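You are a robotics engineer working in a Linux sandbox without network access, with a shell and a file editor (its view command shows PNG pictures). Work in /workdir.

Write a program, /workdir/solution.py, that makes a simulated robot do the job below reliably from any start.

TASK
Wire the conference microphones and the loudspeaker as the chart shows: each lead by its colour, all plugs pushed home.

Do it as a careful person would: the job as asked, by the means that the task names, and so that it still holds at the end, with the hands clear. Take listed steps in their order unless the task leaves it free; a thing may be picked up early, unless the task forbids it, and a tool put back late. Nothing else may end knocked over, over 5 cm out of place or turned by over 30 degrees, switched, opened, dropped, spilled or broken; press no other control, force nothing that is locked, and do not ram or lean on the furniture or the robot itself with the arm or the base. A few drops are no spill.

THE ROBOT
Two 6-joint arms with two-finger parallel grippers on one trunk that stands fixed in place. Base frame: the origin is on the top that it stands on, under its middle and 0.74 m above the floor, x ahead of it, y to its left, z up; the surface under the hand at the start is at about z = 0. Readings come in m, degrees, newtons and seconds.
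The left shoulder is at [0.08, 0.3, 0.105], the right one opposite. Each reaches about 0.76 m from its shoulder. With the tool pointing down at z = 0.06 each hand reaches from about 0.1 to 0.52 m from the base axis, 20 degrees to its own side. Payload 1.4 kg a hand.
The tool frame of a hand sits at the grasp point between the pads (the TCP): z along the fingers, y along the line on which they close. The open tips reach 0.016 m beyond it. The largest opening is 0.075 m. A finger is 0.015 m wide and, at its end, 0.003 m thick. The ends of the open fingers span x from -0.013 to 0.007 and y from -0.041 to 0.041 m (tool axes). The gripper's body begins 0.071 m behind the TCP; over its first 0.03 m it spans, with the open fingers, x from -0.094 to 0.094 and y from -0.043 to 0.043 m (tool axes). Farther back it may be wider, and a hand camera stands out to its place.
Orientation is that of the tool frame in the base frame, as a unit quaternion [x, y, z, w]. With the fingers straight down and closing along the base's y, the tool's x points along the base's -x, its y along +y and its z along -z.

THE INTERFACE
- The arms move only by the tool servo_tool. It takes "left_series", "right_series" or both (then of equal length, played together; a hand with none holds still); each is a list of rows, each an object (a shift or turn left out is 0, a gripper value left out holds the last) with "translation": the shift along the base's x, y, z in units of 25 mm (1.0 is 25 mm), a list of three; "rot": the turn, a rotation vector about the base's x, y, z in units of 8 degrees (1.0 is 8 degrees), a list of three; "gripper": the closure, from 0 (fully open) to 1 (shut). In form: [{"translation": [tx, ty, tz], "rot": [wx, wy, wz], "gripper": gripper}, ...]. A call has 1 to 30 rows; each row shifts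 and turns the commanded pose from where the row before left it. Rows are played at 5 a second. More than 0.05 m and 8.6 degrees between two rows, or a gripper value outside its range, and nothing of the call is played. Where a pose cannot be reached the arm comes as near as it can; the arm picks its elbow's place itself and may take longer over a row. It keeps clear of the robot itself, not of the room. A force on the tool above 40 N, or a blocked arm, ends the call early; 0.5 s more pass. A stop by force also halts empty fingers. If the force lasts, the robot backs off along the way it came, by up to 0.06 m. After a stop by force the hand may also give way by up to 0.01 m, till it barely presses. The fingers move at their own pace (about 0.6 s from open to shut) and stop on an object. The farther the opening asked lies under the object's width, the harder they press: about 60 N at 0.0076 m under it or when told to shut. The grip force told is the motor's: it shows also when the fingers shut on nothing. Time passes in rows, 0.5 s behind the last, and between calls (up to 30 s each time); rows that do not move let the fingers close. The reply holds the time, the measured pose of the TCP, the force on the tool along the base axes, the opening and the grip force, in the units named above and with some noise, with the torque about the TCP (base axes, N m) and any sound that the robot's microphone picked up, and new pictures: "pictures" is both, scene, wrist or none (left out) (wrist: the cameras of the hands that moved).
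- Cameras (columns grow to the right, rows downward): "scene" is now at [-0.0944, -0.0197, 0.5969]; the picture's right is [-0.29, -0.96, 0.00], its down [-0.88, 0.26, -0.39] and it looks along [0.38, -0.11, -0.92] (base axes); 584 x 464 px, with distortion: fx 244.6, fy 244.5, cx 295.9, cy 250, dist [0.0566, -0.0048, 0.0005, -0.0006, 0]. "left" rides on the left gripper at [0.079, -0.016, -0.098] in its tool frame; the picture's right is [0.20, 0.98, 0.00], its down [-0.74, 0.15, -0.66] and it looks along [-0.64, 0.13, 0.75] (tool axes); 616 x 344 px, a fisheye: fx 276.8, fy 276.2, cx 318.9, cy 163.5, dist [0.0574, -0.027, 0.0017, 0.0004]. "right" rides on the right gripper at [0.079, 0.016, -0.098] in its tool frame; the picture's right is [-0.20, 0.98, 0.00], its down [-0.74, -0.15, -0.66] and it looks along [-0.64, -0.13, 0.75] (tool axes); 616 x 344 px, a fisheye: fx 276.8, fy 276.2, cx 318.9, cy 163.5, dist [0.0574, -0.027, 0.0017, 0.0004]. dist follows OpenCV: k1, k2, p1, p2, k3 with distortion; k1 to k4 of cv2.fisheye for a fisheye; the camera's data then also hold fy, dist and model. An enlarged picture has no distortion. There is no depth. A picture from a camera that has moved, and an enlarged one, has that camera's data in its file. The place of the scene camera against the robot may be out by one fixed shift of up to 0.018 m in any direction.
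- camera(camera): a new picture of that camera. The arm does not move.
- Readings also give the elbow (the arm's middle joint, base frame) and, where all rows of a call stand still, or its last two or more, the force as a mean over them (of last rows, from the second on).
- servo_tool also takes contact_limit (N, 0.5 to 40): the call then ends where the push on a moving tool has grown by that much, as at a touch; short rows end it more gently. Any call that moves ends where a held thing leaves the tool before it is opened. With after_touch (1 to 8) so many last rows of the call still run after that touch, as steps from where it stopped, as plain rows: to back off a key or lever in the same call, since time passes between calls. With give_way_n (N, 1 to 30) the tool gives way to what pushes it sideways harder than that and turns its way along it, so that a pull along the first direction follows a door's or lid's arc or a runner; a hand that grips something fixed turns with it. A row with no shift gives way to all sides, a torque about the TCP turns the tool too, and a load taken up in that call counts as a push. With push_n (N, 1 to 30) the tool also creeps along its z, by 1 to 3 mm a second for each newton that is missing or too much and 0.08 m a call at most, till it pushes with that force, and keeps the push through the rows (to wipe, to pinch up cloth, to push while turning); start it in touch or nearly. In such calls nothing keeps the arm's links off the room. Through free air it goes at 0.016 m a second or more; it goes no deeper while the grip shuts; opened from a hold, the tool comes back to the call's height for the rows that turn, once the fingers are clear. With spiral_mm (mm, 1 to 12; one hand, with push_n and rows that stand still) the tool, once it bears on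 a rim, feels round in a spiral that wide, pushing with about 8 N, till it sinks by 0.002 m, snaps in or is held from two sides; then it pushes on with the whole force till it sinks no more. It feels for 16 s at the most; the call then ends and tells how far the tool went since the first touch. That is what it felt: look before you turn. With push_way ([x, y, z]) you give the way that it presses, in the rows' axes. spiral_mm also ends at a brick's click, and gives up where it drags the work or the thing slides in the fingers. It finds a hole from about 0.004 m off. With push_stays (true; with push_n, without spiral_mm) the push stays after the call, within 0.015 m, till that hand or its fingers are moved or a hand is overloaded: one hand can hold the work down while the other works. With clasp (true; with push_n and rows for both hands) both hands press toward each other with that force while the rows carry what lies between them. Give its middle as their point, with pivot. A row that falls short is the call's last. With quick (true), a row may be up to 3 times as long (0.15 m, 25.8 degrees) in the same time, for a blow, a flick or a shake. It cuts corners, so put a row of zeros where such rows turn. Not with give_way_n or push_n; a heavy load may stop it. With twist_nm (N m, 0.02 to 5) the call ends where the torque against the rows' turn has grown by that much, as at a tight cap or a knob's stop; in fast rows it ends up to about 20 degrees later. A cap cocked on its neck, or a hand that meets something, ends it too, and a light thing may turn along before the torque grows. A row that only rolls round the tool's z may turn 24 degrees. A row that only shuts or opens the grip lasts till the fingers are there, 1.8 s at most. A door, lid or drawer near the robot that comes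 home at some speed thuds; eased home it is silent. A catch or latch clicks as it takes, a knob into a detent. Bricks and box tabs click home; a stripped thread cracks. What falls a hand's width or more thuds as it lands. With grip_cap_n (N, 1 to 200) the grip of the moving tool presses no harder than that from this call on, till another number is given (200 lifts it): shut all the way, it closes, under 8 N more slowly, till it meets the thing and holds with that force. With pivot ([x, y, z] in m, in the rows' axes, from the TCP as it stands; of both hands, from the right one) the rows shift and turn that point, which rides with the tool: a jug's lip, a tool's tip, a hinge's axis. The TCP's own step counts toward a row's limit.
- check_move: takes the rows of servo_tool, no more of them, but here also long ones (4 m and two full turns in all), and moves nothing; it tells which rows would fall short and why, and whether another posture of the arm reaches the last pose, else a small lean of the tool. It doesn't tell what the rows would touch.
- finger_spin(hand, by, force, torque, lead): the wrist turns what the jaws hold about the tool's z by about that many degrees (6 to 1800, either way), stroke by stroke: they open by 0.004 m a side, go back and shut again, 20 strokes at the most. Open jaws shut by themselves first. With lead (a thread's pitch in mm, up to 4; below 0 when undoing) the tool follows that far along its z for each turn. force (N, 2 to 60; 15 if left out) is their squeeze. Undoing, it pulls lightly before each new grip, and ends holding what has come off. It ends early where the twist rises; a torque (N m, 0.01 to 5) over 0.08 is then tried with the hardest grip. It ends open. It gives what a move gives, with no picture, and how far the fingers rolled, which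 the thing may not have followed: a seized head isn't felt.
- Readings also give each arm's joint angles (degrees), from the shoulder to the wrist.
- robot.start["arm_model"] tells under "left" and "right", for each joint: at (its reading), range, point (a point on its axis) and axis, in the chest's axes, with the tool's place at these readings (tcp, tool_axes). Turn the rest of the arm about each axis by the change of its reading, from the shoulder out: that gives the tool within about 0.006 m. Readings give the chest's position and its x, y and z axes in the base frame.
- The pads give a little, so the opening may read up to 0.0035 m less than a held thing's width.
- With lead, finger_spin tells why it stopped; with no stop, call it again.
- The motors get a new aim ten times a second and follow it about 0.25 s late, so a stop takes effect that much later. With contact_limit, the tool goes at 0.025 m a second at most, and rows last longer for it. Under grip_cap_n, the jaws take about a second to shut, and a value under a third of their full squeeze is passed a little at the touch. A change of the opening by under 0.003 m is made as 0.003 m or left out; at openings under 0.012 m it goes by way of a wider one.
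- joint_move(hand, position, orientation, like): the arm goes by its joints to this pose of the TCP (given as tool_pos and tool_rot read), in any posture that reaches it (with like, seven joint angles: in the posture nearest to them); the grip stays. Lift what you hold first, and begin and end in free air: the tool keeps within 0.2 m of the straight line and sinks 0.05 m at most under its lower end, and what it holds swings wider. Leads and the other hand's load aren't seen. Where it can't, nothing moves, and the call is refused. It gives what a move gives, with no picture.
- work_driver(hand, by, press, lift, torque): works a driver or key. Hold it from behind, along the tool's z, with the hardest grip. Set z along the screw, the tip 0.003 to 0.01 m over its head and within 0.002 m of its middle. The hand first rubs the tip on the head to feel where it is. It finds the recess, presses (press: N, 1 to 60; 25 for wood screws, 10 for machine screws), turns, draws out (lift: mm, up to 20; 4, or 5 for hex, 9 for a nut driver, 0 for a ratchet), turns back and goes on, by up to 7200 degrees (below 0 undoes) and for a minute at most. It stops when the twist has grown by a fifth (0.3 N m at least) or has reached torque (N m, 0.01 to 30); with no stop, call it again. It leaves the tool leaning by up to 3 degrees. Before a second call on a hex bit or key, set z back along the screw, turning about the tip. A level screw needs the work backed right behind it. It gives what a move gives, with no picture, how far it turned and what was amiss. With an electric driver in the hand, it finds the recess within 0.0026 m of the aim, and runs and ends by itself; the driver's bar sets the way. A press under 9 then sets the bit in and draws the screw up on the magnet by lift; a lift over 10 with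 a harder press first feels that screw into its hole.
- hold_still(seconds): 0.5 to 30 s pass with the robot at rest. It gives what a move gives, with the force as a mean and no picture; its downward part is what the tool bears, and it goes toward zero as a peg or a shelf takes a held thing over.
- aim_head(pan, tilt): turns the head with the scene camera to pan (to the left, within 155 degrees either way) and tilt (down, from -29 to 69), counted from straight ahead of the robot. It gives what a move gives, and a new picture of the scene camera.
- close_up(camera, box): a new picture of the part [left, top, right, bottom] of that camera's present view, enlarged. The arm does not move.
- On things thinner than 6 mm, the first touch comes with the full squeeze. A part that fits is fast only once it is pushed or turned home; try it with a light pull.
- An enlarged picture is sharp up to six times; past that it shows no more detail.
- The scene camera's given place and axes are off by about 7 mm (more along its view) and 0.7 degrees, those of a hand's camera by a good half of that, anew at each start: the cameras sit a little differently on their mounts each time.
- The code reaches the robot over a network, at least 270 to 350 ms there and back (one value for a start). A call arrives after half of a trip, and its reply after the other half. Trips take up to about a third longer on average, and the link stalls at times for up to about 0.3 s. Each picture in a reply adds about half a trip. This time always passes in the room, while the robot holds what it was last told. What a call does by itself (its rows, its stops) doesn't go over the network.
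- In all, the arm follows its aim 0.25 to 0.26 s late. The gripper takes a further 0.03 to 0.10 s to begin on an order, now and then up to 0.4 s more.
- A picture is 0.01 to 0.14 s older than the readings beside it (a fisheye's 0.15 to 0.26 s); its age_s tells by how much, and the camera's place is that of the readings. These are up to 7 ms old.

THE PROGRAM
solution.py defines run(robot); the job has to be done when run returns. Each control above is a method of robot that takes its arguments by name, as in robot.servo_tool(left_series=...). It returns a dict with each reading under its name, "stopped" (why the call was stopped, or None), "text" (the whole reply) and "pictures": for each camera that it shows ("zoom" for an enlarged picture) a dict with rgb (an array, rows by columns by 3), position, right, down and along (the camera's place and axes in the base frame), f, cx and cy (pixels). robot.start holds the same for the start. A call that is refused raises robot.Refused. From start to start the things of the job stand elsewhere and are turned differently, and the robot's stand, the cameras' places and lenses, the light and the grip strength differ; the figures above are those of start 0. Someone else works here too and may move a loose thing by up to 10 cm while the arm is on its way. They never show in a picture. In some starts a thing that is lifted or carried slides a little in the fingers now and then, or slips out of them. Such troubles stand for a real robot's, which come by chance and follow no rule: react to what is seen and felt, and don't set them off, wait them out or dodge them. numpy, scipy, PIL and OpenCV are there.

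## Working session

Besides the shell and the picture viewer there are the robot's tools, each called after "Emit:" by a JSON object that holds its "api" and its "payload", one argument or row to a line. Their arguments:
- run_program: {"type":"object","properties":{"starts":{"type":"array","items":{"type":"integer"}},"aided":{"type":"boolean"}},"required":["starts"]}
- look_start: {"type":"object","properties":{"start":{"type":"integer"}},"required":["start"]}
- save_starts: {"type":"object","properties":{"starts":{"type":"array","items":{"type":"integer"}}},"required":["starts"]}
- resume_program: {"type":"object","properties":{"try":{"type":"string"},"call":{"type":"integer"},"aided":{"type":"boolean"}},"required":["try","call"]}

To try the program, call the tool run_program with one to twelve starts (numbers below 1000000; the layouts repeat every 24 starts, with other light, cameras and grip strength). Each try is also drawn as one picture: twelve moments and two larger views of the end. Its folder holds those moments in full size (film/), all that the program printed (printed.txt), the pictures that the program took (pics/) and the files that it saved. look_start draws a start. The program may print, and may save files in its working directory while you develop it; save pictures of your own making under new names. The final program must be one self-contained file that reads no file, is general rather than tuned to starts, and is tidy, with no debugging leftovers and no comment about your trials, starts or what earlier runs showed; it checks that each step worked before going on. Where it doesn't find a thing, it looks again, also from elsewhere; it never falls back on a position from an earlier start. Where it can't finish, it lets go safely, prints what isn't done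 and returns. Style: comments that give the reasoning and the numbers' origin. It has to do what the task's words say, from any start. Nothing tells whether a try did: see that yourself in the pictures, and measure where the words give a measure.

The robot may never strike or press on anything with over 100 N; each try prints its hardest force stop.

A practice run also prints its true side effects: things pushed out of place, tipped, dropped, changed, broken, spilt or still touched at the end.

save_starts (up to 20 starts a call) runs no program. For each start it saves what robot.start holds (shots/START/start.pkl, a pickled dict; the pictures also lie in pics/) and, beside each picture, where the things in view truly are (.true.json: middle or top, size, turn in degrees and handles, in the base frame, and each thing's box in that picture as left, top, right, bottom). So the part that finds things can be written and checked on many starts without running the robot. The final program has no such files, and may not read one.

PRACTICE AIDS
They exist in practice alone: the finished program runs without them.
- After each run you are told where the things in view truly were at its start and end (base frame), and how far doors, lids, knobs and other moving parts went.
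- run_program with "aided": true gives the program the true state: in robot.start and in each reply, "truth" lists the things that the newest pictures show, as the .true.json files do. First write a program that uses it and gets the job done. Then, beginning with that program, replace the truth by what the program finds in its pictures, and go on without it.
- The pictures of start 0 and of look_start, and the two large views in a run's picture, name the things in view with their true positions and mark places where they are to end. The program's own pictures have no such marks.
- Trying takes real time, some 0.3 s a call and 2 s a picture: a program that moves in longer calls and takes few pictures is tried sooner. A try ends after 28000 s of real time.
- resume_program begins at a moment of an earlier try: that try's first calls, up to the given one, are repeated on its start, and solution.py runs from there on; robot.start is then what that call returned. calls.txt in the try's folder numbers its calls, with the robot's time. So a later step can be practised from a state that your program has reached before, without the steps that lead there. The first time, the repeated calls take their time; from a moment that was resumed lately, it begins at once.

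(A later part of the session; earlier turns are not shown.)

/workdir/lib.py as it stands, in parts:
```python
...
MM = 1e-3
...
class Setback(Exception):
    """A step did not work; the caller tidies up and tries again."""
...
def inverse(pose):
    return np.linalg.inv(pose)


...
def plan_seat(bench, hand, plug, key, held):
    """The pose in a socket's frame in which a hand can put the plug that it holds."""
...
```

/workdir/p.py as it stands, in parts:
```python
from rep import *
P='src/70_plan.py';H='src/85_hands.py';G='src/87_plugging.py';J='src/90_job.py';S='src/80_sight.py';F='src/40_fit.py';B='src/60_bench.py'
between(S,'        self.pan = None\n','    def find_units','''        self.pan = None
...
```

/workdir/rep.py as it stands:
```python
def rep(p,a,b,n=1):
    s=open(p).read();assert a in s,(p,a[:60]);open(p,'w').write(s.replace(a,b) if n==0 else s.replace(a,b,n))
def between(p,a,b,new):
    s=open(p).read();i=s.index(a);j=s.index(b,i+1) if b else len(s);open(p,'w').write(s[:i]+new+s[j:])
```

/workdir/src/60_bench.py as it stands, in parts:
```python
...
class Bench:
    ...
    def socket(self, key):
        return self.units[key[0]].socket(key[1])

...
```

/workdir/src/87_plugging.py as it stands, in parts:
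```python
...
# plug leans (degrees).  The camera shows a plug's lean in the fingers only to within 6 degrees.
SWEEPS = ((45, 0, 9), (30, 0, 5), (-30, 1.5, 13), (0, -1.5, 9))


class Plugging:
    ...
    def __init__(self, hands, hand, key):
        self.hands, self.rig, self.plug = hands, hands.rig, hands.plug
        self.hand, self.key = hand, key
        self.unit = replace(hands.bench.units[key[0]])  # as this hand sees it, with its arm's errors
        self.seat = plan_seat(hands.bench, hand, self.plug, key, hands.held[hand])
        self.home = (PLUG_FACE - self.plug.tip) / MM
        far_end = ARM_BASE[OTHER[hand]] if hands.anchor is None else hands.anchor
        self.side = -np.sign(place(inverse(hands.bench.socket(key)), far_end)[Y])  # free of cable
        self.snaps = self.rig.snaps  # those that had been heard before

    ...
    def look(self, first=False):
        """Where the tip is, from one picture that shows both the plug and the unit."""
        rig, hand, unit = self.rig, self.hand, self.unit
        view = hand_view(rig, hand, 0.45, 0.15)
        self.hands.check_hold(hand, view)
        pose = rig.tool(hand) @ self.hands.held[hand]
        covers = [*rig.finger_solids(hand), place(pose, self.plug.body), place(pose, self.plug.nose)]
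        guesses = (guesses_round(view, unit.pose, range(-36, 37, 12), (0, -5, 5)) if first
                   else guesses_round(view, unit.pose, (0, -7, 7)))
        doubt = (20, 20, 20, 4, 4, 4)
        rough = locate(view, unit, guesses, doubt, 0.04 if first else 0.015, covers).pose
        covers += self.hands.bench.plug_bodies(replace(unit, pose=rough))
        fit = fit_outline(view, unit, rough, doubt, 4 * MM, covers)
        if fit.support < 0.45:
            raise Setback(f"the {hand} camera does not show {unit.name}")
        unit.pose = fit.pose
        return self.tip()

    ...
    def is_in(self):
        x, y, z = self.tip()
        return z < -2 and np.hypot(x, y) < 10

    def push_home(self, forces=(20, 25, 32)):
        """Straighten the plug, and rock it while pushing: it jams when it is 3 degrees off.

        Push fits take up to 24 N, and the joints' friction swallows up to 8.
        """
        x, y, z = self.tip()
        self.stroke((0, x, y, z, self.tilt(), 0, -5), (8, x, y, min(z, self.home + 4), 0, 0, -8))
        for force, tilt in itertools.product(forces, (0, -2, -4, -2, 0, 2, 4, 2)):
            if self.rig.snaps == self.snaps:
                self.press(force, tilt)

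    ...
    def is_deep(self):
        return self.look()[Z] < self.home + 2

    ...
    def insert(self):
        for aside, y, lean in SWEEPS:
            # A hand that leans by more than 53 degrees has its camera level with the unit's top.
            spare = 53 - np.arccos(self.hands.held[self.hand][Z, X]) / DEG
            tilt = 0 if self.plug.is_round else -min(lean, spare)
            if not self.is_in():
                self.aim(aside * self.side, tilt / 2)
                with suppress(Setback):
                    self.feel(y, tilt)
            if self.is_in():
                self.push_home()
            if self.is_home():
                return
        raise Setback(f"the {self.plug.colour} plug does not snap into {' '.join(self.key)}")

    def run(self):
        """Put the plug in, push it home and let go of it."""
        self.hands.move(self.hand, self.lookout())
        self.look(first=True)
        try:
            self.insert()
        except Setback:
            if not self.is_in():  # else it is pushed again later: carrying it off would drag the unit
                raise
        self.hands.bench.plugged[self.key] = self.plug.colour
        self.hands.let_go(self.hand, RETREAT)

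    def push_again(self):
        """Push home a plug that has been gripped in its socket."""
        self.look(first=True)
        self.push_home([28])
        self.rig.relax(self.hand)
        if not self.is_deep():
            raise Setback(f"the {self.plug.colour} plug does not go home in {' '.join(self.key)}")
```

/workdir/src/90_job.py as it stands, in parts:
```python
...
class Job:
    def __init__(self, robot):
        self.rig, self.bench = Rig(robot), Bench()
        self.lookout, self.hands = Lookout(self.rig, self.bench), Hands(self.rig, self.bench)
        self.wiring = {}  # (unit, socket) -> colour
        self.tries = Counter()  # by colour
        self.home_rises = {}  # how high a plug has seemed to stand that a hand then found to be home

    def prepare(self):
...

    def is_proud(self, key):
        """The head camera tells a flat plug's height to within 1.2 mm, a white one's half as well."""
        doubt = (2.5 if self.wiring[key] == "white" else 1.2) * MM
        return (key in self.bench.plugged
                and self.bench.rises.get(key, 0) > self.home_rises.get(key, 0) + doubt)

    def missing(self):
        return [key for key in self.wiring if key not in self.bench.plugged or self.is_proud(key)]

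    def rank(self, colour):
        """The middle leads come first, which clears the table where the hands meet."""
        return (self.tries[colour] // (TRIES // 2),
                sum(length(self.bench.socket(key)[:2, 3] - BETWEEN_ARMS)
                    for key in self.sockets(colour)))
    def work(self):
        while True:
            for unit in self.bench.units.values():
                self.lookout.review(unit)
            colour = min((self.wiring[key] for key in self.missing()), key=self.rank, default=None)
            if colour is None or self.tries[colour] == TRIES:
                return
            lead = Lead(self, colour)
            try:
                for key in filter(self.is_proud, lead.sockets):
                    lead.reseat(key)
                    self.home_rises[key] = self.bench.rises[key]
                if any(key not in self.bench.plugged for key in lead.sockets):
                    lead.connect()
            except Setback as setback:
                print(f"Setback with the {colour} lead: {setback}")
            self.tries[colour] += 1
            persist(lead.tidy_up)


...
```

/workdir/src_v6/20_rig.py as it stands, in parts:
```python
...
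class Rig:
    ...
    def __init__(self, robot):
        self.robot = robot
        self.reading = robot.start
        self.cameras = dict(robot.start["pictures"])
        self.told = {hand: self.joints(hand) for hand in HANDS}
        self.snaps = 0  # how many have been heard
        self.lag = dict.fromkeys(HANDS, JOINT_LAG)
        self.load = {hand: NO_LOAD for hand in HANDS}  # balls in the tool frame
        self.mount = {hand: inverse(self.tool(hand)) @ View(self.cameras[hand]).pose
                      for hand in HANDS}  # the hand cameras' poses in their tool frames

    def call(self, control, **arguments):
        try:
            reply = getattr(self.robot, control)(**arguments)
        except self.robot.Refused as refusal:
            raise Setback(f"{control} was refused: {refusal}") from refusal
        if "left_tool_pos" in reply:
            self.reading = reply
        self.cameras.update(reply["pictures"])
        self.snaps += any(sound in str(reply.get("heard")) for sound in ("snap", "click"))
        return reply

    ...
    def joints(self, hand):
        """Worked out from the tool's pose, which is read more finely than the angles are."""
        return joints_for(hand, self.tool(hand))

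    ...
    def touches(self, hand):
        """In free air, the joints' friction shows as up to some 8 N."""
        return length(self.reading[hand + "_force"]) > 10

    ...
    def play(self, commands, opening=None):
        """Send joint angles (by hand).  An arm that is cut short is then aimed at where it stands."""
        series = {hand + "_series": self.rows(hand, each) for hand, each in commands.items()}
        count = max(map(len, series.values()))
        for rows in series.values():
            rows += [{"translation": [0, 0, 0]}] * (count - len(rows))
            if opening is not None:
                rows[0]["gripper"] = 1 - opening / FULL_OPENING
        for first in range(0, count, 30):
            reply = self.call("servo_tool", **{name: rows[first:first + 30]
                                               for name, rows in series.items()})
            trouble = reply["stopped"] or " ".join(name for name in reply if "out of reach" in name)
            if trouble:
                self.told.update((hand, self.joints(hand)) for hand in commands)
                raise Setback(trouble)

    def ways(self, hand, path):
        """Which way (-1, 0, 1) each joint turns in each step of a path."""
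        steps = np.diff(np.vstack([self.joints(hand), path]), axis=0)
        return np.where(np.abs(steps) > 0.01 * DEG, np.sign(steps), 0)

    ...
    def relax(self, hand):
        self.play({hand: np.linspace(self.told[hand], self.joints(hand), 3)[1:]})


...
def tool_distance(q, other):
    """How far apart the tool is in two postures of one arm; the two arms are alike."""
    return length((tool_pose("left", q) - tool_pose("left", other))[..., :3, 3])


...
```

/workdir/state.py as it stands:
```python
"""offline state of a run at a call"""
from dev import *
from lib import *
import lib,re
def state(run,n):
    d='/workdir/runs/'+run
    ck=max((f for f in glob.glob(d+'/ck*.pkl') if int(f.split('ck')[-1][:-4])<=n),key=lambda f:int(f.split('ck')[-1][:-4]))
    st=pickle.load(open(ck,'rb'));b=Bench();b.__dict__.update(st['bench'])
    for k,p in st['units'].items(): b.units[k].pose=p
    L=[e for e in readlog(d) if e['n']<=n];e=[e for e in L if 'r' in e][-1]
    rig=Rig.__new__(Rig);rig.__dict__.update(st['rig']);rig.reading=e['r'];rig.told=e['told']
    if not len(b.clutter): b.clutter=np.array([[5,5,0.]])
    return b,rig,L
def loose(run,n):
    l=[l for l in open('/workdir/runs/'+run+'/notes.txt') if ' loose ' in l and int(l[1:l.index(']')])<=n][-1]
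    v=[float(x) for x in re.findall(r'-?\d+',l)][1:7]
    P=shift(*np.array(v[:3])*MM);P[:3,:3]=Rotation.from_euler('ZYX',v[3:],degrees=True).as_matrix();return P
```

```bash
cd /workdir && cat src/00_head.py src/80_sight.py; python pushes.py 041 | head -70
```

```text
"""Wire the conference set as its chart shows.

The plugs lie flat on the table and have to go into their sockets nose down, their wide side
running from front to back.  A hand that has picked a plug off the table cannot hold it so without
its wrist meeting the goosenecks.  So each plug is re-gripped in the air:

    1. the hand that will plug it in (the worker) picks it up from above;
    2. the other hand (the helper) takes it by the nose and gives it a quarter turn;
    3. the worker takes it again from behind, by its wide faces;
    4. the worker comes at the socket from the front, pushes the plug home and tests it.

The arms' readings are off by millimetres and degrees, and a socket leaves half a millimetre of
play.  The head camera therefore only says roughly where things are.  Each grip and each insertion
is steered by the hand's own camera, which sees the fingers and the goal in one picture.

Lengths are in metres, angles in radians, poses are 4 x 4 matrices in the base frame.
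"""
import itertools
from collections import Counter
from contextlib import suppress
from copy import copy
from dataclasses import dataclass, replace
from functools import partial, reduce

import cv2
import numpy as np
from scipy import ndimage
from scipy.optimize import least_squares
from scipy.sparse.csgraph import dijkstra
from scipy.spatial import ConvexHull, cKDTree
from scipy.spatial.transform import Rotation

MM = 1e-3
DEG = np.pi / 180
X, Y, Z = 0, 1, 2
UP = np.array([0.0, 0.0, 1.0])
HANDS = ("left", "right")
OTHER = {"left": "right", "right": "left"}
RANDOM = np.random.default_rng(0)


class Setback(Exception):
    """A step did not work; the caller tidies up and tries again."""


def persist(step, *arguments, tries=3, recover=lambda: None):
    """Try a step till it works, but only so often."""
    for _ in range(tries - 1):
        with suppress(Setback):
            return step(*arguments)
        recover()
    return step(*arguments)


# ------------------------------------------------------------------------------------------------
# Poses.  Where it makes sense these take arrays, so that many poses are worked out at once.
# ------------------------------------------------------------------------------------------------

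def turn(axis, angle):
    """A turn about the X, Y or Z axis."""
    pose = np.tile(np.eye(4), np.shape(angle) + (1, 1))
    i, j = (axis + 1) % 3, (axis + 2) % 3
    pose[..., i, i] = pose[..., j, j] = np.cos(angle)
    pose[..., j, i] = np.sin(angle)
    pose[..., i, j] = -np.sin(angle)
    return pose


def shift(x=0.0, y=0.0, z=0.0):
    vector = np.stack(np.broadcast_arrays(x, y, z), -1)
    pose = np.tile(np.eye(4), vector.shape[:-1] + (1, 1))
    pose[..., :3, 3] = vector
    return pose


def inverse(pose):
    return np.linalg.inv(pose)


def place(pose, points):
    """Points given in the frame `pose`, in the frame that `pose` is given in."""
    points = np.asarray(points, float)
    if points.ndim == 1:
        return pose[..., :3, :3] @ points + pose[..., :3, 3]
    return points @ np.swapaxes(pose[..., :3, :3], -1, -2) + pose[..., None, :3, 3]


def from_vector(vector):
    """The pose for six numbers: a shift and a rotation vector."""
    pose = shift(*vector[:3])
    pose[:3, :3] = Rotation.from_rotvec(vector[3:]).as_matrix()
    return pose


def to_vector(pose):
    return np.r_[pose[:3, 3], Rotation.from_matrix(pose[:3, :3]).as_rotvec()]


def gap(pose, other):
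    """The distance and the angle between two poses."""
    vector = to_vector(inverse(pose) @ other)
    return length(vector[:3]), length(vector[3:])


def heading(pose):
    """Which way a pose's x axis points, seen from above."""
    return np.arctan2(pose[..., Y, X], pose[..., X, X])


def wrap(angle):
    return (angle + np.pi) % (2 * np.pi) - np.pi


def length(vectors):
    return np.linalg.norm(vectors, axis=-1)


def ramp(value, low, high):
    """0 at `low`, 1 at `high`, level beyond them."""
    return np.clip((value - low) / (high - low), 0, 1)


def choices(*values):
    """All combinations of some values, as one array for each."""
    return np.array(list(itertools.product(*values)), float).T


def grid(xs, ys, zs):
    """All points with these coordinates; a single number adds no dimension."""
    return np.squeeze(np.stack(np.meshgrid(xs, ys, zs, indexing="ij"), -1))
# ------------------------------------------------------------------------------------------------
# What the head camera finds on the table
# ------------------------------------------------------------------------------------------------

TILE = 0.22  # the radius of a view with about a pixel to the millimetre
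TILES = grid((0.46, 0.22, 0.7), (0, -0.28, 0.28, -0.56, 0.56), 0.02).reshape(-1, 3)


class Lookout:
    def __init__(self, rig, bench):
        self.rig, self.bench = rig, bench
        self.pan = None
        self.swerve = 0  # degrees by which the head looks past what it is to see
        self.duds = []  # the places where a hand has gone for a plug in vain

    def view(self, middle, radius):
        """Turns the head only for what lies far to a side, where the lens is least true."""
        pan = self.swerve + 30 * round(np.arctan2(middle[Y], middle[X] + 0.3) / (75 * DEG))
        if pan != self.pan:
            self.rig.call("aim_head", pan=pan, tilt=50)
            self.pan = pan
        return head_view(self.rig, middle, radius, self.bench.head_fix)

    def change_view(self):
        """Look from another angle, and swing the folded arms away from what they may be hiding."""
        self.swerve = 15 if self.swerve <= 0 else -15
        for hand in HANDS:
            outward = np.sign(ARM_BASE[hand][Y]) * RANDOM.uniform(20, 70)
            self.rig.visit(hand, [rest_joints(outward * DEG)])

    def find_units(self):
        """Search the table for all units.  Their known height shows the camera's error in that."""
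        units, sightings = self.bench.units, []
        for middle in TILES:
            view = self.view(middle, TILE)
            sightings += sight_units(view, middle, 0.3, units.values())
            fits = best_sightings(sightings)
            if sum(fit.support > 0.75 for fit in fits.values()) == len(units):
                break
        if len(fits) < len(units):
            raise Setback(f"not in sight: {', '.join(set(units) - set(fits))}")
        height = np.median([fit.pose[Z, 3] for fit in fits.values()])
        for name, fit in fits.items():
            units[name].pose = at_level(view, fit.pose, height)
        self.bench.correct(UP * (UNIT_HEIGHT - height))
        self.bench.mark_row()

    def read_chart(self):
        row = self.bench.row
        units = sorted(self.bench.units.values(), key=lambda unit: -unit.pose[:3, 3] @ row[:3, Y])
        guess = row @ CHART_FOOT @ shift(z=0.2)
        return Chart(units).read(self.view(guess[:3, 3], TILE), guess)

    def follow(self, unit):
        """Find a unit again, as it may have been moved.  Gives the view, if that shows it."""
        bench, middle = self.bench, unit.pose[:3, 3]
        view = self.view(middle, TILE)
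        fit = locate(view, unit, unit.pose @ turn(Z, np.array([0, -6, 6]) * DEG),
                     (30, 30, 5, 0.01, 0.01, 8), 0.02, bench.plug_bodies(unit))
        if fit.support < 0.65:
            sightings = sight_units(view, middle, TILE, bench.units.values())
            fit = clearly_better(fit, best_sightings(sightings).get(unit.name, fit))
        if fit.support < 0.5:  # something hides it; the hand's camera will have to find it
            return None
        unit.pose = at_level(view, fit.pose, UNIT_HEIGHT)
        return view

    def review(self, unit):
        """Strike off the plugs that are no longer in a unit, and note how proud the others stand."""
        bench, view = self.bench, self.follow(unit)
        for key, colour in list(bench.plugged.items()):
            if view and key[0] == unit.name:
                seated = bench.socket(key) @ SEATED
                fit = reduce(clearly_better, (
                    fit_outline(view, Plug(colour), shift(z=rise * MM) @ seated,
                                (0.3, 1, 5, 1, 1, 1), 4 * MM, axes=unit.pose) for rise in (0, 6, 12)))
                bench.rises[key] = (fit.pose - seated)[Z, 3]
                if fit.support < 0.45:  # an empty socket gives up to 0.4, a plug over 0.6
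                    del bench.plugged[key]

    def loose_plugs(self, plug, near, count, further=7):
        """The poses of up to `count` plugs that lie `near` a point, or in some `further` views."""
        fits = []
        for middle in [near, *TILES[np.argsort(length(TILES - near))[:further]]]:
            view = self.view(middle, TILE)
            if middle is near:
                self.note_clutter(view, middle)
            for pixel in plug_spots(view, plug.colour, view.scale(middle)):
                fits += [fit_loose_plug(view, plug, pixel, level)
                         for level in self.levels(view, pixel)]
            found = []
            for fit in sorted(fits, key=lambda fit: -self.trust(fit)):
                pixel = view.pixels(fit.pose[:3, 3])
                if fit.support > 0.58 and all(length(view.pixels(other.pose[:3, 3]) - pixel)
                                              > 0.012 * view.scale(middle) for other in found):
                    found.append(fit)
            if sum(self.trust(fit) > 0.72 for fit in found) >= count:
                break
        if not found:
            raise Setback(f"no loose {plug.colour} plug is in sight")
        return [fit.pose for fit in found[:count] if self.trust(fit) > self.trust(found[0]) - 0.2]

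    def trust(self, fit):
        """Less on top of the units, where lettering and socket plates can pass for a white plug."""
        return (fit.support - 0.12 * (fit.pose[Z, 3] > UNIT_HEIGHT)
                - 0.06 * sum(length(fit.pose[:3, 3] - dud) < 0.015 for dud in self.duds))

    def levels(self, view, pixel):
        """What a loose plug that is seen at a pixel may rest on: the table, or a unit's top."""
        bench = self.bench
        not_loose = ([(bench.socket(key) @ SEATED, 0.015) for key in bench.plugged]
                     + [(self.rig.tool(hand), 0.06) for hand in HANDS])
        for level in (0, UNIT_HEIGHT):
            spot = view.at_height(pixel, level + PLUG_RADIUS)
            sight = np.linspace(spot, (spot + view.eye) / 2, 100)
            borne = level == 0 or min(box_distance(spot, *each) for each in bench.casings()) < 0.012
            in_sight = min(box_distance(sight, *each).min() for each in bench.boxes()) > -7 * MM
            if borne and in_sight and all(length(sight - pose[:3, 3]).min() > radius
                                          for pose, radius in not_loose):
                yield level

    def note_clutter(self, view, middle):
        """Note where leads lie before the units, so that the fingers can keep off them."""
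        mask = np.any([lead_mask(view, colour, view.scale(middle)) for colour in COLOURS], 0)
        spots = view.at_height(2 * np.argwhere(mask[::2, ::2])[:, ::-1], PLUG_RADIUS)
        self.bench.clutter = spots[place(inverse(self.bench.row), spots)[:, X] < UNIT_FRONT - 0.02]


def at_level(view, pose, height):
    """A pose, slid along the line of sight to a height."""
    middle = pose[:3, 3]
    return shift(*view.at_height(view.pixels(middle), height) - middle) @ pose
CHAIR.IN 1 1 1 1 1
CONTROL.MICS 1 1 1 1 1
CONTROL.SPEAKER 1 1 1 1 1
SPEAKER.IN 3 0 1 1 1
CHAIR.OUT 1 1 1 1 3
GUEST.IN 1 1 1 1 1
GUEST.OUT 1 1 1 1 1
CLERK.IN 1 1 1 1 1
```

```bash
cd /workdir && cat t54.py; timeout 560 python t54.py 037 041 2>&1 | cut -c1-220 | tail -40; grep -h "heard" runs/03[5-9]*/notes.txt runs/04*/notes.txt | sed 's/.*heard/heard/' | sort | uniq -c
```

```text
# height of seated plugs in the reviews of each run (new way)
import sys,re
from state import *
R=[]
for d in sorted(sum((glob.glob(f'/workdir/runs/{r}_start*') for r in sys.argv[1:]),[])):
    run=os.path.basename(d);E=[e for e in locates(run+'/') if e['by'] in('review','follow') ]
    homes=[(int(l[1:l.index(']')]),eval(l[l.index('('):l.index(')')+1])) for l in open(d+'/notes.txt') if '] HOME' in l]
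    W=pickle.load(open(glob.glob(d+'/ck*.pkl')[0],'rb'))['job']['wiring'];seen=set()
    for e in E:
        if e['support']<.5: print(run,e['n'],e['shape'],'unit support %.2f'%e['support']);continue
        u=shapeof(e);u.pose=e['pose'];v=None
        for key,c in W.items():
            if key[0]!=u.name: continue
            isin=any(n<e['n'] and k==key for n,k in homes)
            v=v or viewof(e);u.pose=at_level(v,e['pose'],UNIT_HEIGHT);S=u.socket(key[1])@SEATED
            f=reduce(clearly_better,(fit_outline(v,Plug(c),shift(z=r*MM)@S,(0.3,1,5,1,1,1),4*MM,axes=u.pose) for r in(0,6,12)))
            z=(f.pose-S)[2,3]*1e3;R.append((isin,c=='white',z,f.support*100))
            if ((isin and (z>(2.5 if c=='white' else 1.2) or f.support<.45)) or (not isin and f.support>.3)) and (key,isin) not in seen: print(run[9:],e['n'],key,isin,'%.1f %.2f'%(z,f.support));seen.add((key,isin))
R=np.array(R)
for i in(1,0):
    for w in(0,1): m=(R[:,0]==i)&(R[:,1]==w);print('in',i,'white',w,m.sum(),np.percentile(R[m,2:],[0,5,50,95,100],axis=0).T)
120 260 ('CHAIR', 'OUT') True 1.7 0.90
121 133 ('SPEAKER', 'IN') False 5.1 0.31
125 317 ('SPEAKER', 'IN') False 5.4 0.31
127 182 ('SPEAKER', 'IN') False 9.7 0.33
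127 423 ('SPEAKER', 'IN') True 4.2 0.72
127 560 ('GUEST', 'OUT') True 1.5 0.73
128 180 ('SPEAKER', 'IN') False 3.9 0.30
129 358 ('SPEAKER', 'IN') True 4.1 0.73
131 24 ('SPEAKER', 'IN') False 3.9 0.38
131 389 ('CONTROL', 'SPEAKER') True 3.6 0.75
135 24 ('SPEAKER', 'IN') False 5.1 0.35
135 25 ('CONTROL', 'SPEAKER') False 5.3 0.34
140 365 ('CONTROL', 'SPEAKER') False 4.4 0.31
143 225 ('CONTROL', 'SPEAKER') False 9.1 0.37
145 24 ('SPEAKER', 'IN') False 4.2 0.32
145 124 ('CONTROL', 'SPEAKER') False 11.1 0.31
148 286 ('SPEAKER', 'IN') False 4.6 0.30
150 24 ('SPEAKER', 'IN') False 4.8 0.32
150 676 ('CLERK', 'IN') True 1.5 0.89
160 147 ('SPEAKER', 'IN') False 8.4 0.34
041_start164 287 CHAIR unit support 0.17
041_start164 288 GUEST unit support 0.21
041_start164 403 CHAIR unit support 0.26
041_start164 517 CHAIR unit support 0.19
164 518 ('GUEST', 'IN') True 2.4 0.81
041_start164 535 CHAIR unit support 0.28
041_start164 653 CHAIR unit support 0.24
in 1 white 0 322 [[-1.8 -1.  -0.5  0.3  3.9]
 [72.3 75.9 86.3 92.2 93.6]]
in 1 white 1 68 [[-0.3  0.2  0.9  3.7  4.4]
 [61.9 67.8 75.6 83.4 85.6]]
in 0 white 0 464 [[-1.5  0.9  1.9  5.8  7.6]
 [ 9.8 11.2 14.5 17.6 19.1]]
in 0 white 1 198 [[-0.7  3.5  4.4  8.1 11.1]
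 [16.1 19.  25.4 34.2 38.8]]
      1 heard': 'pop'}
      1 heard': 'snap', 'stopped in row 4 (left hand)': 'the arm was blocked; the commanded pose is now the measured one'}
      1 heard': 'snap', 'stopped in row 4 (left hand)': 'the force on the tool passed its limit at 40 N (the readings are from after the stop); the commanded pose is now the measured one'}
      1 heard': 'snap', 'stopped in row 4 (right hand)': 'the force on the tool passed its limit at 40 N (the readings are from after the stop); the commanded pose is now the measured one'}
    134 heard': 'snap'}
```

```bash
cd /workdir && cat src/60_bench.py src/55_chart.py
```

```text
# ------------------------------------------------------------------------------------------------
# What stands on the table, and ways for the arms between it
# ------------------------------------------------------------------------------------------------

# In a unit's frame: a microphone's gooseneck with its head, as balls, and the loudspeaker's tower.
GOOSENECK = np.array([(77, 0, z, 7) for z in range(5, 120, 16)]
                     + [(72, 0, 135, 7), (66, 0, 152, 7), (56, 0, 178, 16)]) * MM
TOWER = np.array([(32, -52, 0), (92, 52, 110)]) * MM
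MAST = np.array([(-0.15, -0.04, 0), (0.01, 0.04, 0.7)])  # carries the head; in the base frame
# A plug that is home, in its socket's frame: nose down, its y toward the front.
SEATED = shift(z=PLUG_FACE) @ turn(Y, 90 * DEG) @ turn(X, -90 * DEG)


def box(pose, corners):
    """The middle and the half sizes of a box between two corners."""
    low, high = np.asarray(corners)
    return pose @ shift(*(low + high) / 2), (high - low) / 2


class Bench:
    """The things that the arms have to keep clear of."""

    def __init__(self):
        self.units = make_units()
        self.head_fix = np.eye(4)  # the head camera's error, as far as it is known
        self.row = None  # a frame on the table under the middle of the units, x toward the chart
        self.plugged = {}  # (unit, socket) -> colour
        self.rises = {}  # by how much those plugs seem to stand too high
        self.clutter = np.zeros((0, 3))  # points on the leads that lie about
        self.arms = []  # the balls of arms that stand in the way
        self.whim = 0  # chance in the plans' costs, so that a way that has failed is not tried for ever

    def vary(self):
        self.whim = min(self.whim + 1, 4)

    def beside(self, *arms):
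        bench = copy(self)
        bench.arms = list(arms)
        return bench

    def socket(self, key):
        return self.units[key[0]].socket(key[1])

    def plug_bodies(self, unit):
        return [place(unit.socket(socket) @ SEATED, Plug(colour).body)
                for (name, socket), colour in self.plugged.items() if name == unit.name]

    def mark_row(self):
        spots = np.array([unit.pose[:3, 3] for unit in self.units.values()])
        along = np.linalg.svd(spots - spots.mean(0))[2][0]
        along *= np.sign(along @ sum(unit.pose[:3, Y] for unit in self.units.values()))
        self.row = shift(*spots.mean(0)[:2]) @ turn(Z, np.arctan2(-along[X], along[Y]))

    def correct(self, error):
        """Shift all that the head camera has shown, and will show."""
        self.head_fix = shift(*error) @ self.head_fix
        for unit in self.units.values():
            unit.pose = shift(*error) @ unit.pose

    def casings(self):
        return [box(unit.pose, [(UNIT_FRONT, -unit.width / 2, -UNIT_HEIGHT),
                                (UNIT_BACK, unit.width / 2, 0)]) for unit in self.units.values()]

    def boxes(self):
        chart = box(self.row @ CHART_FOOT, [(0, -0.24, 0), (0.1, 0.25, 0.32)])
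        wall = box(self.row, [(0.30, -2, 0), (1, 2, 2)])
        return self.casings() + [box(self.units["SPEAKER"].pose, TOWER), chart, wall,
                                 box(np.eye(4), MAST)]

    def balls(self):
        """The goosenecks, and the plugs that are in, with the upright part of their cables."""
        stub = np.array([(0, 0, z, 11) for z in (12, 30, 48)]) * MM
        groups = [(unit.pose, GOOSENECK) for unit in self.units.values() if "OUT" in unit.sockets]
        groups += [(self.socket(key), stub) for key in self.plugged]
        return (np.vstack([place(pose, balls[:, :3]) for pose, balls in groups]),
                np.concatenate([balls[:, 3] for _, balls in groups]))

    def clearance(self, balls, table=True):
        """The narrowest gap between an arm's balls and the table with all that stands on it."""
        centres, radii = balls
        gaps = table * [centres[..., Z]] + [box_distance(centres, *each) for each in self.boxes()]
        return np.min([(np.min(gaps, 0) - radii).min(-1), ball_clearance(balls, self.balls())]
                      + [ball_clearance(balls, arm) - 0.02 for arm in self.arms], 0)


def rest_joints(yaw=0.0, out=0.22, height=0.33, pitch=50 * DEG):
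    """An arm folded up over its base: above all on the table, and out of the head camera's way."""
    return joints_for("left", shift(*ARM_BASE["left"][:2]) @ turn(Z, yaw) @ shift(out, 0, height)
                      @ turn(Y, np.pi - pitch))


def plan_route(start, goal, room, pace):
    """A path for some arms along which `room` (their joint angles -> metres to spare) stays ample.

    It is the shortest way through some random postures between the two ends and raised arms;
    a leg is only checked once a shortest way would use it.
    """
    ends = np.array([start, goal])
    end_room = room(ends)
    high = rest_joints(out=np.array([0.22, 0.42]))
    for wanted, count, power in ((0.03, 120, 1), (0.02, 200, 1.4), (0.008, 400, 2)):
        def free(q):  # near an end that has little room, less will have to do
            away = tool_distance(q[:, None], ends).mean(-1)
            return room(q) > np.minimum((end_room - 4 * MM + 0.1 * away).min(1), wanted)

        mix = RANDOM.dirichlet([0.6, 0.6, 0.25, 0.25], count * len(start) ** 2)
        nodes = np.tensordot(mix, np.broadcast_arrays(start, goal, *high), 1)
        nodes[..., 0] = mix[:, :2] @ ends[..., 0] / mix[:, :2].sum(1, keepdims=True)
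        nodes += RANDOM.normal(size=nodes.shape) * RANDOM.uniform(0, 20 * DEG, (len(mix), 1, 1))
        nodes = np.vstack([ends, nodes[free(nodes) & (joint_room(nodes).min(-1) > 2 * DEG)][:count]])
        levers = [0.4, 0.4, 0.35, 0.25, 0.2, 0.08]  # of the joints, in metres
        weighted = (nodes * levers).reshape(len(nodes), -1)
        legs = length(weighted[:, None] - weighted) ** power + 0.01  # short legs are oftener free
        for _ in range(count):
            before = dijkstra(legs, indices=1, return_predecessors=True)[1]
            if before[0] < 0:
                break
            path, node = [], 0
            while node != 1:
                a, b = nodes[node], nodes[before[node]]
                if not free(joint_line(a, b, 0.012, 3 * DEG)).all():
                    legs[node, before[node]] = legs[before[node], node] = 0
                    break
                path.append(joint_line(a, b, pace))
                node = before[node]
            else:
                return np.vstack(path)
    raise Setback("there is no free way for the arm")
# ------------------------------------------------------------------------------------------------
# The chart.  It draws the row of units at half size, as dark boxes, and each lead as a line that
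# hangs from one socket to another.  Its frame sits in the middle of the boxes, z up the sheet.
# ------------------------------------------------------------------------------------------------

COLOURS = ("white", "red", "blue", "yellow")
CHART_SCALE, CHART_GAP, CHART_BOX_HEIGHT = 0.51, 16.5 * MM, 104 * MM  # measured in its picture
CHART_FOOT = shift(x=0.115) @ turn(Y, 30 * DEG)  # it leans back from just behind the row


class Chart:
    def __init__(self, units):
        """`units` stand in this order from left to right."""
        self.units = units
        edges = np.cumsum([0] + [CHART_SCALE * unit.width + CHART_GAP for unit in units])
        self.middles = (edges[-1] - edges[:-1] - edges[1:]) / 2

    def outline(self, view, pose):
        pieces = []
        for unit, middle in zip(self.units, self.middles):
            loop = rounded_loop(CHART_BOX_HEIGHT / MM, CHART_SCALE * unit.width / MM, 4)
            points, normals = along_loop(view, pose, place(shift(y=middle) @ turn(Y, 90 * DEG), loop),
                                         6 * MM)
            pieces.append((points, normals, np.full(len(points), True)))
        return tuple(np.concatenate(piece) for piece in zip(*pieces))

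    @staticmethod
    def contrast(inside, outside):
        return ramp(np.log((outside.sum(-1) + 9) / (inside.sum(-1) + 9)), 0.1, 0.5)

    def read(self, view, guess):
        """(unit, socket) -> colour: for each colour, the two sockets with most of it under them."""
        guesses = guesses_round(view, guess, (0, -25, 25), np.arange(-6, 7, 1.5))
        fit = locate(view, self, guesses, (40, 40, 40, 6, 6, 6), 0.06)
        if fit.support < 0.5:
            raise Setback("the chart is not in sight")
        keys = [(unit.name, name) for unit in self.units for name in unit.sockets]
        sockets = [middle + CHART_SCALE * y for unit, middle in zip(self.units, self.middles)
                   for y, _ in unit.sockets.values()]

        def under_sockets(ys, zs):
            strip = grid(0, ys, zs).reshape(-1, 3) * MM
            return sample(view.rgb, view.pixels(place(fit.pose @ shift(y=np.array(sockets)), strip)))

        wiring = {}
        for colour in COLOURS:
            if colour == "white":  # it shows best on its short way across the dark box
                strips = under_sockets(range(-5, 6), range(-49, -33))
                marked = strips.sum(-1) > 1.8 * np.percentile(strips.sum(-1), 30)
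            else:  # wide enough to show a line's corner where a gooseneck hides its leg
                strips, marked = under_sockets(range(-17, 18), range(-110, -30)), True
            areas = np.sum(marked & (tint(strips, colour) > 0.5), 1)
            wiring.update({keys[k]: colour for k in np.argsort(-areas)[:2] if areas[k] > 25})
        if len(wiring) < 2 * len(COLOURS):
            raise Setback("the chart's lines cannot be told apart")
        return wiring
```

```bash
cd /workdir && cp -r src src_v7 && python - <<'E'
from rep import *
p='src/20_rig.py'
rep(p,'''        self.snaps = 0  # how many have been heard
''','''        self.snaps = self.pops = 0  # how often a plug has been heard to go home, and to come out
''')
rep(p,'''        self.snaps += any(sound in str(reply.get("heard")) for sound in ("snap", "click"))
''','''        heard = str(reply.get("heard"))
        self.snaps += "snap" in heard or "click" in heard
        self.pops += "pop" in heard
''')
rep(p,'''        """Send joint angles (by hand).  An arm that is cut short is then aimed at where it stands."""
''','''        """Send joint angles (by hand).

        The robot aims an arm that it has cut short at where it stands.  It does so without telling
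        after a peak of force behind the last row: then a command far ahead no longer presses.
        """
''')
rep(p,'''                raise Setback(trouble)

''','''                raise Setback(trouble)
        for hand in commands:
            if tool_distance(self.told[hand], self.joints(hand)) > 0.08 and not self.touches(hand):
                self.told[hand] = self.joints(hand)

''')
p='src/60_bench.py'
rep(p,'''        self.rises = {}  # by how much those plugs seem to stand too high
''','''        self.rises = {}  # by how much those plugs seem to stand too high
        self.found_home = {}  # those that a hand has found home -> the pops heard till then
''')
p='src/87_plugging.py'
rep(p,'''            self.insert()
        except Setback:
            if not self.is_in():  # else it is pushed again later: carrying it off would drag the unit
                raise
        self.hands.bench.plugged[self.key] = self.plug.colour
''','''            self.insert()
            self.bench.found_home[self.key] = self.rig.pops
        except Setback:
            self.bench.found_home.pop(self.key, None)
            if not self.is_in():  # else it is pushed again later: carrying it off would drag the unit
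                raise
        self.bench.plugged[self.key] = self.plug.colour
''')
rep(p,'''        self.push_home([28])
        self.rig.relax(self.hand)
        if not self.is_deep():
            raise Setback(f"the {self.plug.colour} plug does not go home in {' '.join(self.key)}")
''','''        self.push_home(PUSHES[:1] if self.is_deep() else PUSHES)
        self.rig.relax(self.hand)
        if self.rig.snaps == self.snaps and not self.is_deep():
            raise Setback(f"the {self.plug.colour} plug does not go home in {' '.join(self.key)}")
        self.bench.found_home[self.key] = self.rig.pops
''')
rep(p,'''    def push_home(self, forces=(20, 25, 32)):
        """Straighten the plug, and rock it while pushing: it jams when it is 3 degrees off.

        Push fits take up to 24 N, and the joints' friction swallows up to 8.
        """
''','''    def push_home(self, forces):
        """Straighten the plug, and rock it while pushing: it jams when it is 3 degrees off."""
''')
rep(p,'''                self.push_home()
''','''                self.push_home(PUSHES)
''')
rep(p,'''(0, -1.5, 9))
''','''(0, -1.5, 9))
PUSHES = (20, 25, 32)  # newtons: push fits take up to 24, and the joints' friction swallows up to 8
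''')
rep(p,'''        self.hands, self.rig, self.plug = hands, hands.rig, hands.plug
        self.hand, self.key = hand, key
        self.unit = replace(hands.bench.units[key[0]])  # as this hand sees it, with its arm's errors
        self.seat = plan_seat(hands.bench, hand, self.plug, key, hands.held[hand])
''','''        self.hands, self.rig, self.bench, self.plug = hands, hands.rig, hands.bench, hands.plug
        self.hand, self.key = hand, key
        self.unit = replace(self.bench.units[key[0]])  # as this hand sees it, with its arm's errors
        self.seat = plan_seat(self.bench, hand, self.plug, key, hands.held[hand])
''')
rep(p,'inverse(hands.bench.socket(key))','inverse(self.bench.socket(key))')
rep(p,'self.hands.bench.plug_bodies','self.bench.plug_bodies')
p='src/90_job.py'
rep(p,'''        self.home_rises = {}  # how high a plug has seemed to stand that a hand then found to be home
''','')
between(p,'    def is_proud(self, key):','    def missing(self):','''    def is_proud(self, key):
        """Whether a plug that is in may not be home.

        The head camera mostly tells a flat plug's height to within 1.2 mm, and a white one's half
        as well.  A cable behind the plug can add 4 mm, so it takes more to overrule the ear.
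        """
        bench = self.bench
        doubt = (2.5 if self.wiring[key] == "white" else 1.2) * MM
        doubt += 4 * MM * (bench.found_home.get(key) == self.rig.pops)
        return key in bench.plugged and (key not in bench.found_home
                                         or bench.rises.get(key, 0) > doubt)

''')
rep(p,'''                    self.home_rises[key] = self.bench.rises[key]
''','')
E
grep -n "is_proud" -A14 src/90_job.py | head -40; cat rep.py
```

```text
203:    def is_proud(self, key):
204-        """Whether a plug that is in may not be home.
205-
206-        The head camera mostly tells a flat plug's height to within 1.2 mm, and a white one's half
207-        as well.  A cable behind the plug can add 4 mm, so it takes more to overrule the ear.
208-        """
209-        bench = self.bench
210-        doubt = (2.5 if self.wiring[key] == "white" else 1.2) * MM
211-        doubt += 4 * MM * (bench.found_home.get(key) == self.rig.pops)
212-        return key in bench.plugged and (key not in bench.found_home
213-                                         or bench.rises.get(key, 0) > doubt)
214-
215-    def missing(self):
216:        return [key for key in self.wiring if key not in self.bench.plugged or self.is_proud(key)]
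217-
218-    def rank(self, colour):
219-        """The middle leads come first, which clears the table where the hands meet."""
220-        return (self.tries[colour] // (TRIES // 2),
221-                sum(length(self.bench.socket(key)[:2, 3] - BETWEEN_ARMS)
222-                    for key in self.sockets(colour)))
223-
224-    def work(self):
225-        while True:
226-            for unit in self.bench.units.values():
227-                self.lookout.review(unit)
228-            colour = min((self.wiring[key] for key in self.missing()), key=self.rank, default=None)
229-            if colour is None or self.tries[colour] == TRIES:
230-                return
--
233:                for key in filter(self.is_proud, lead.sockets):
234-                    lead.reseat(key)
235-                if any(key not in self.bench.plugged for key in lead.sockets):
236-                    lead.connect()
237-            except Setback as setback:
238-                print(f"Setback with the {colour} lead: {setback}")
239-            self.tries[colour] += 1
240-            persist(lead.tidy_up)
241-
242-
243-def run(robot):
def rep(p,a,b,n=1):
    s=open(p).read();assert a in s,(p,a[:60]);open(p,'w').write(s.replace(a,b) if n==0 else s.replace(a,b,n))
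def between(p,a,b,new):
    s=open(p).read();i=s.index(a);j=s.index(b,i+1) if b else len(s);open(p,'w').write(s[:i]+new+s[j:])
```

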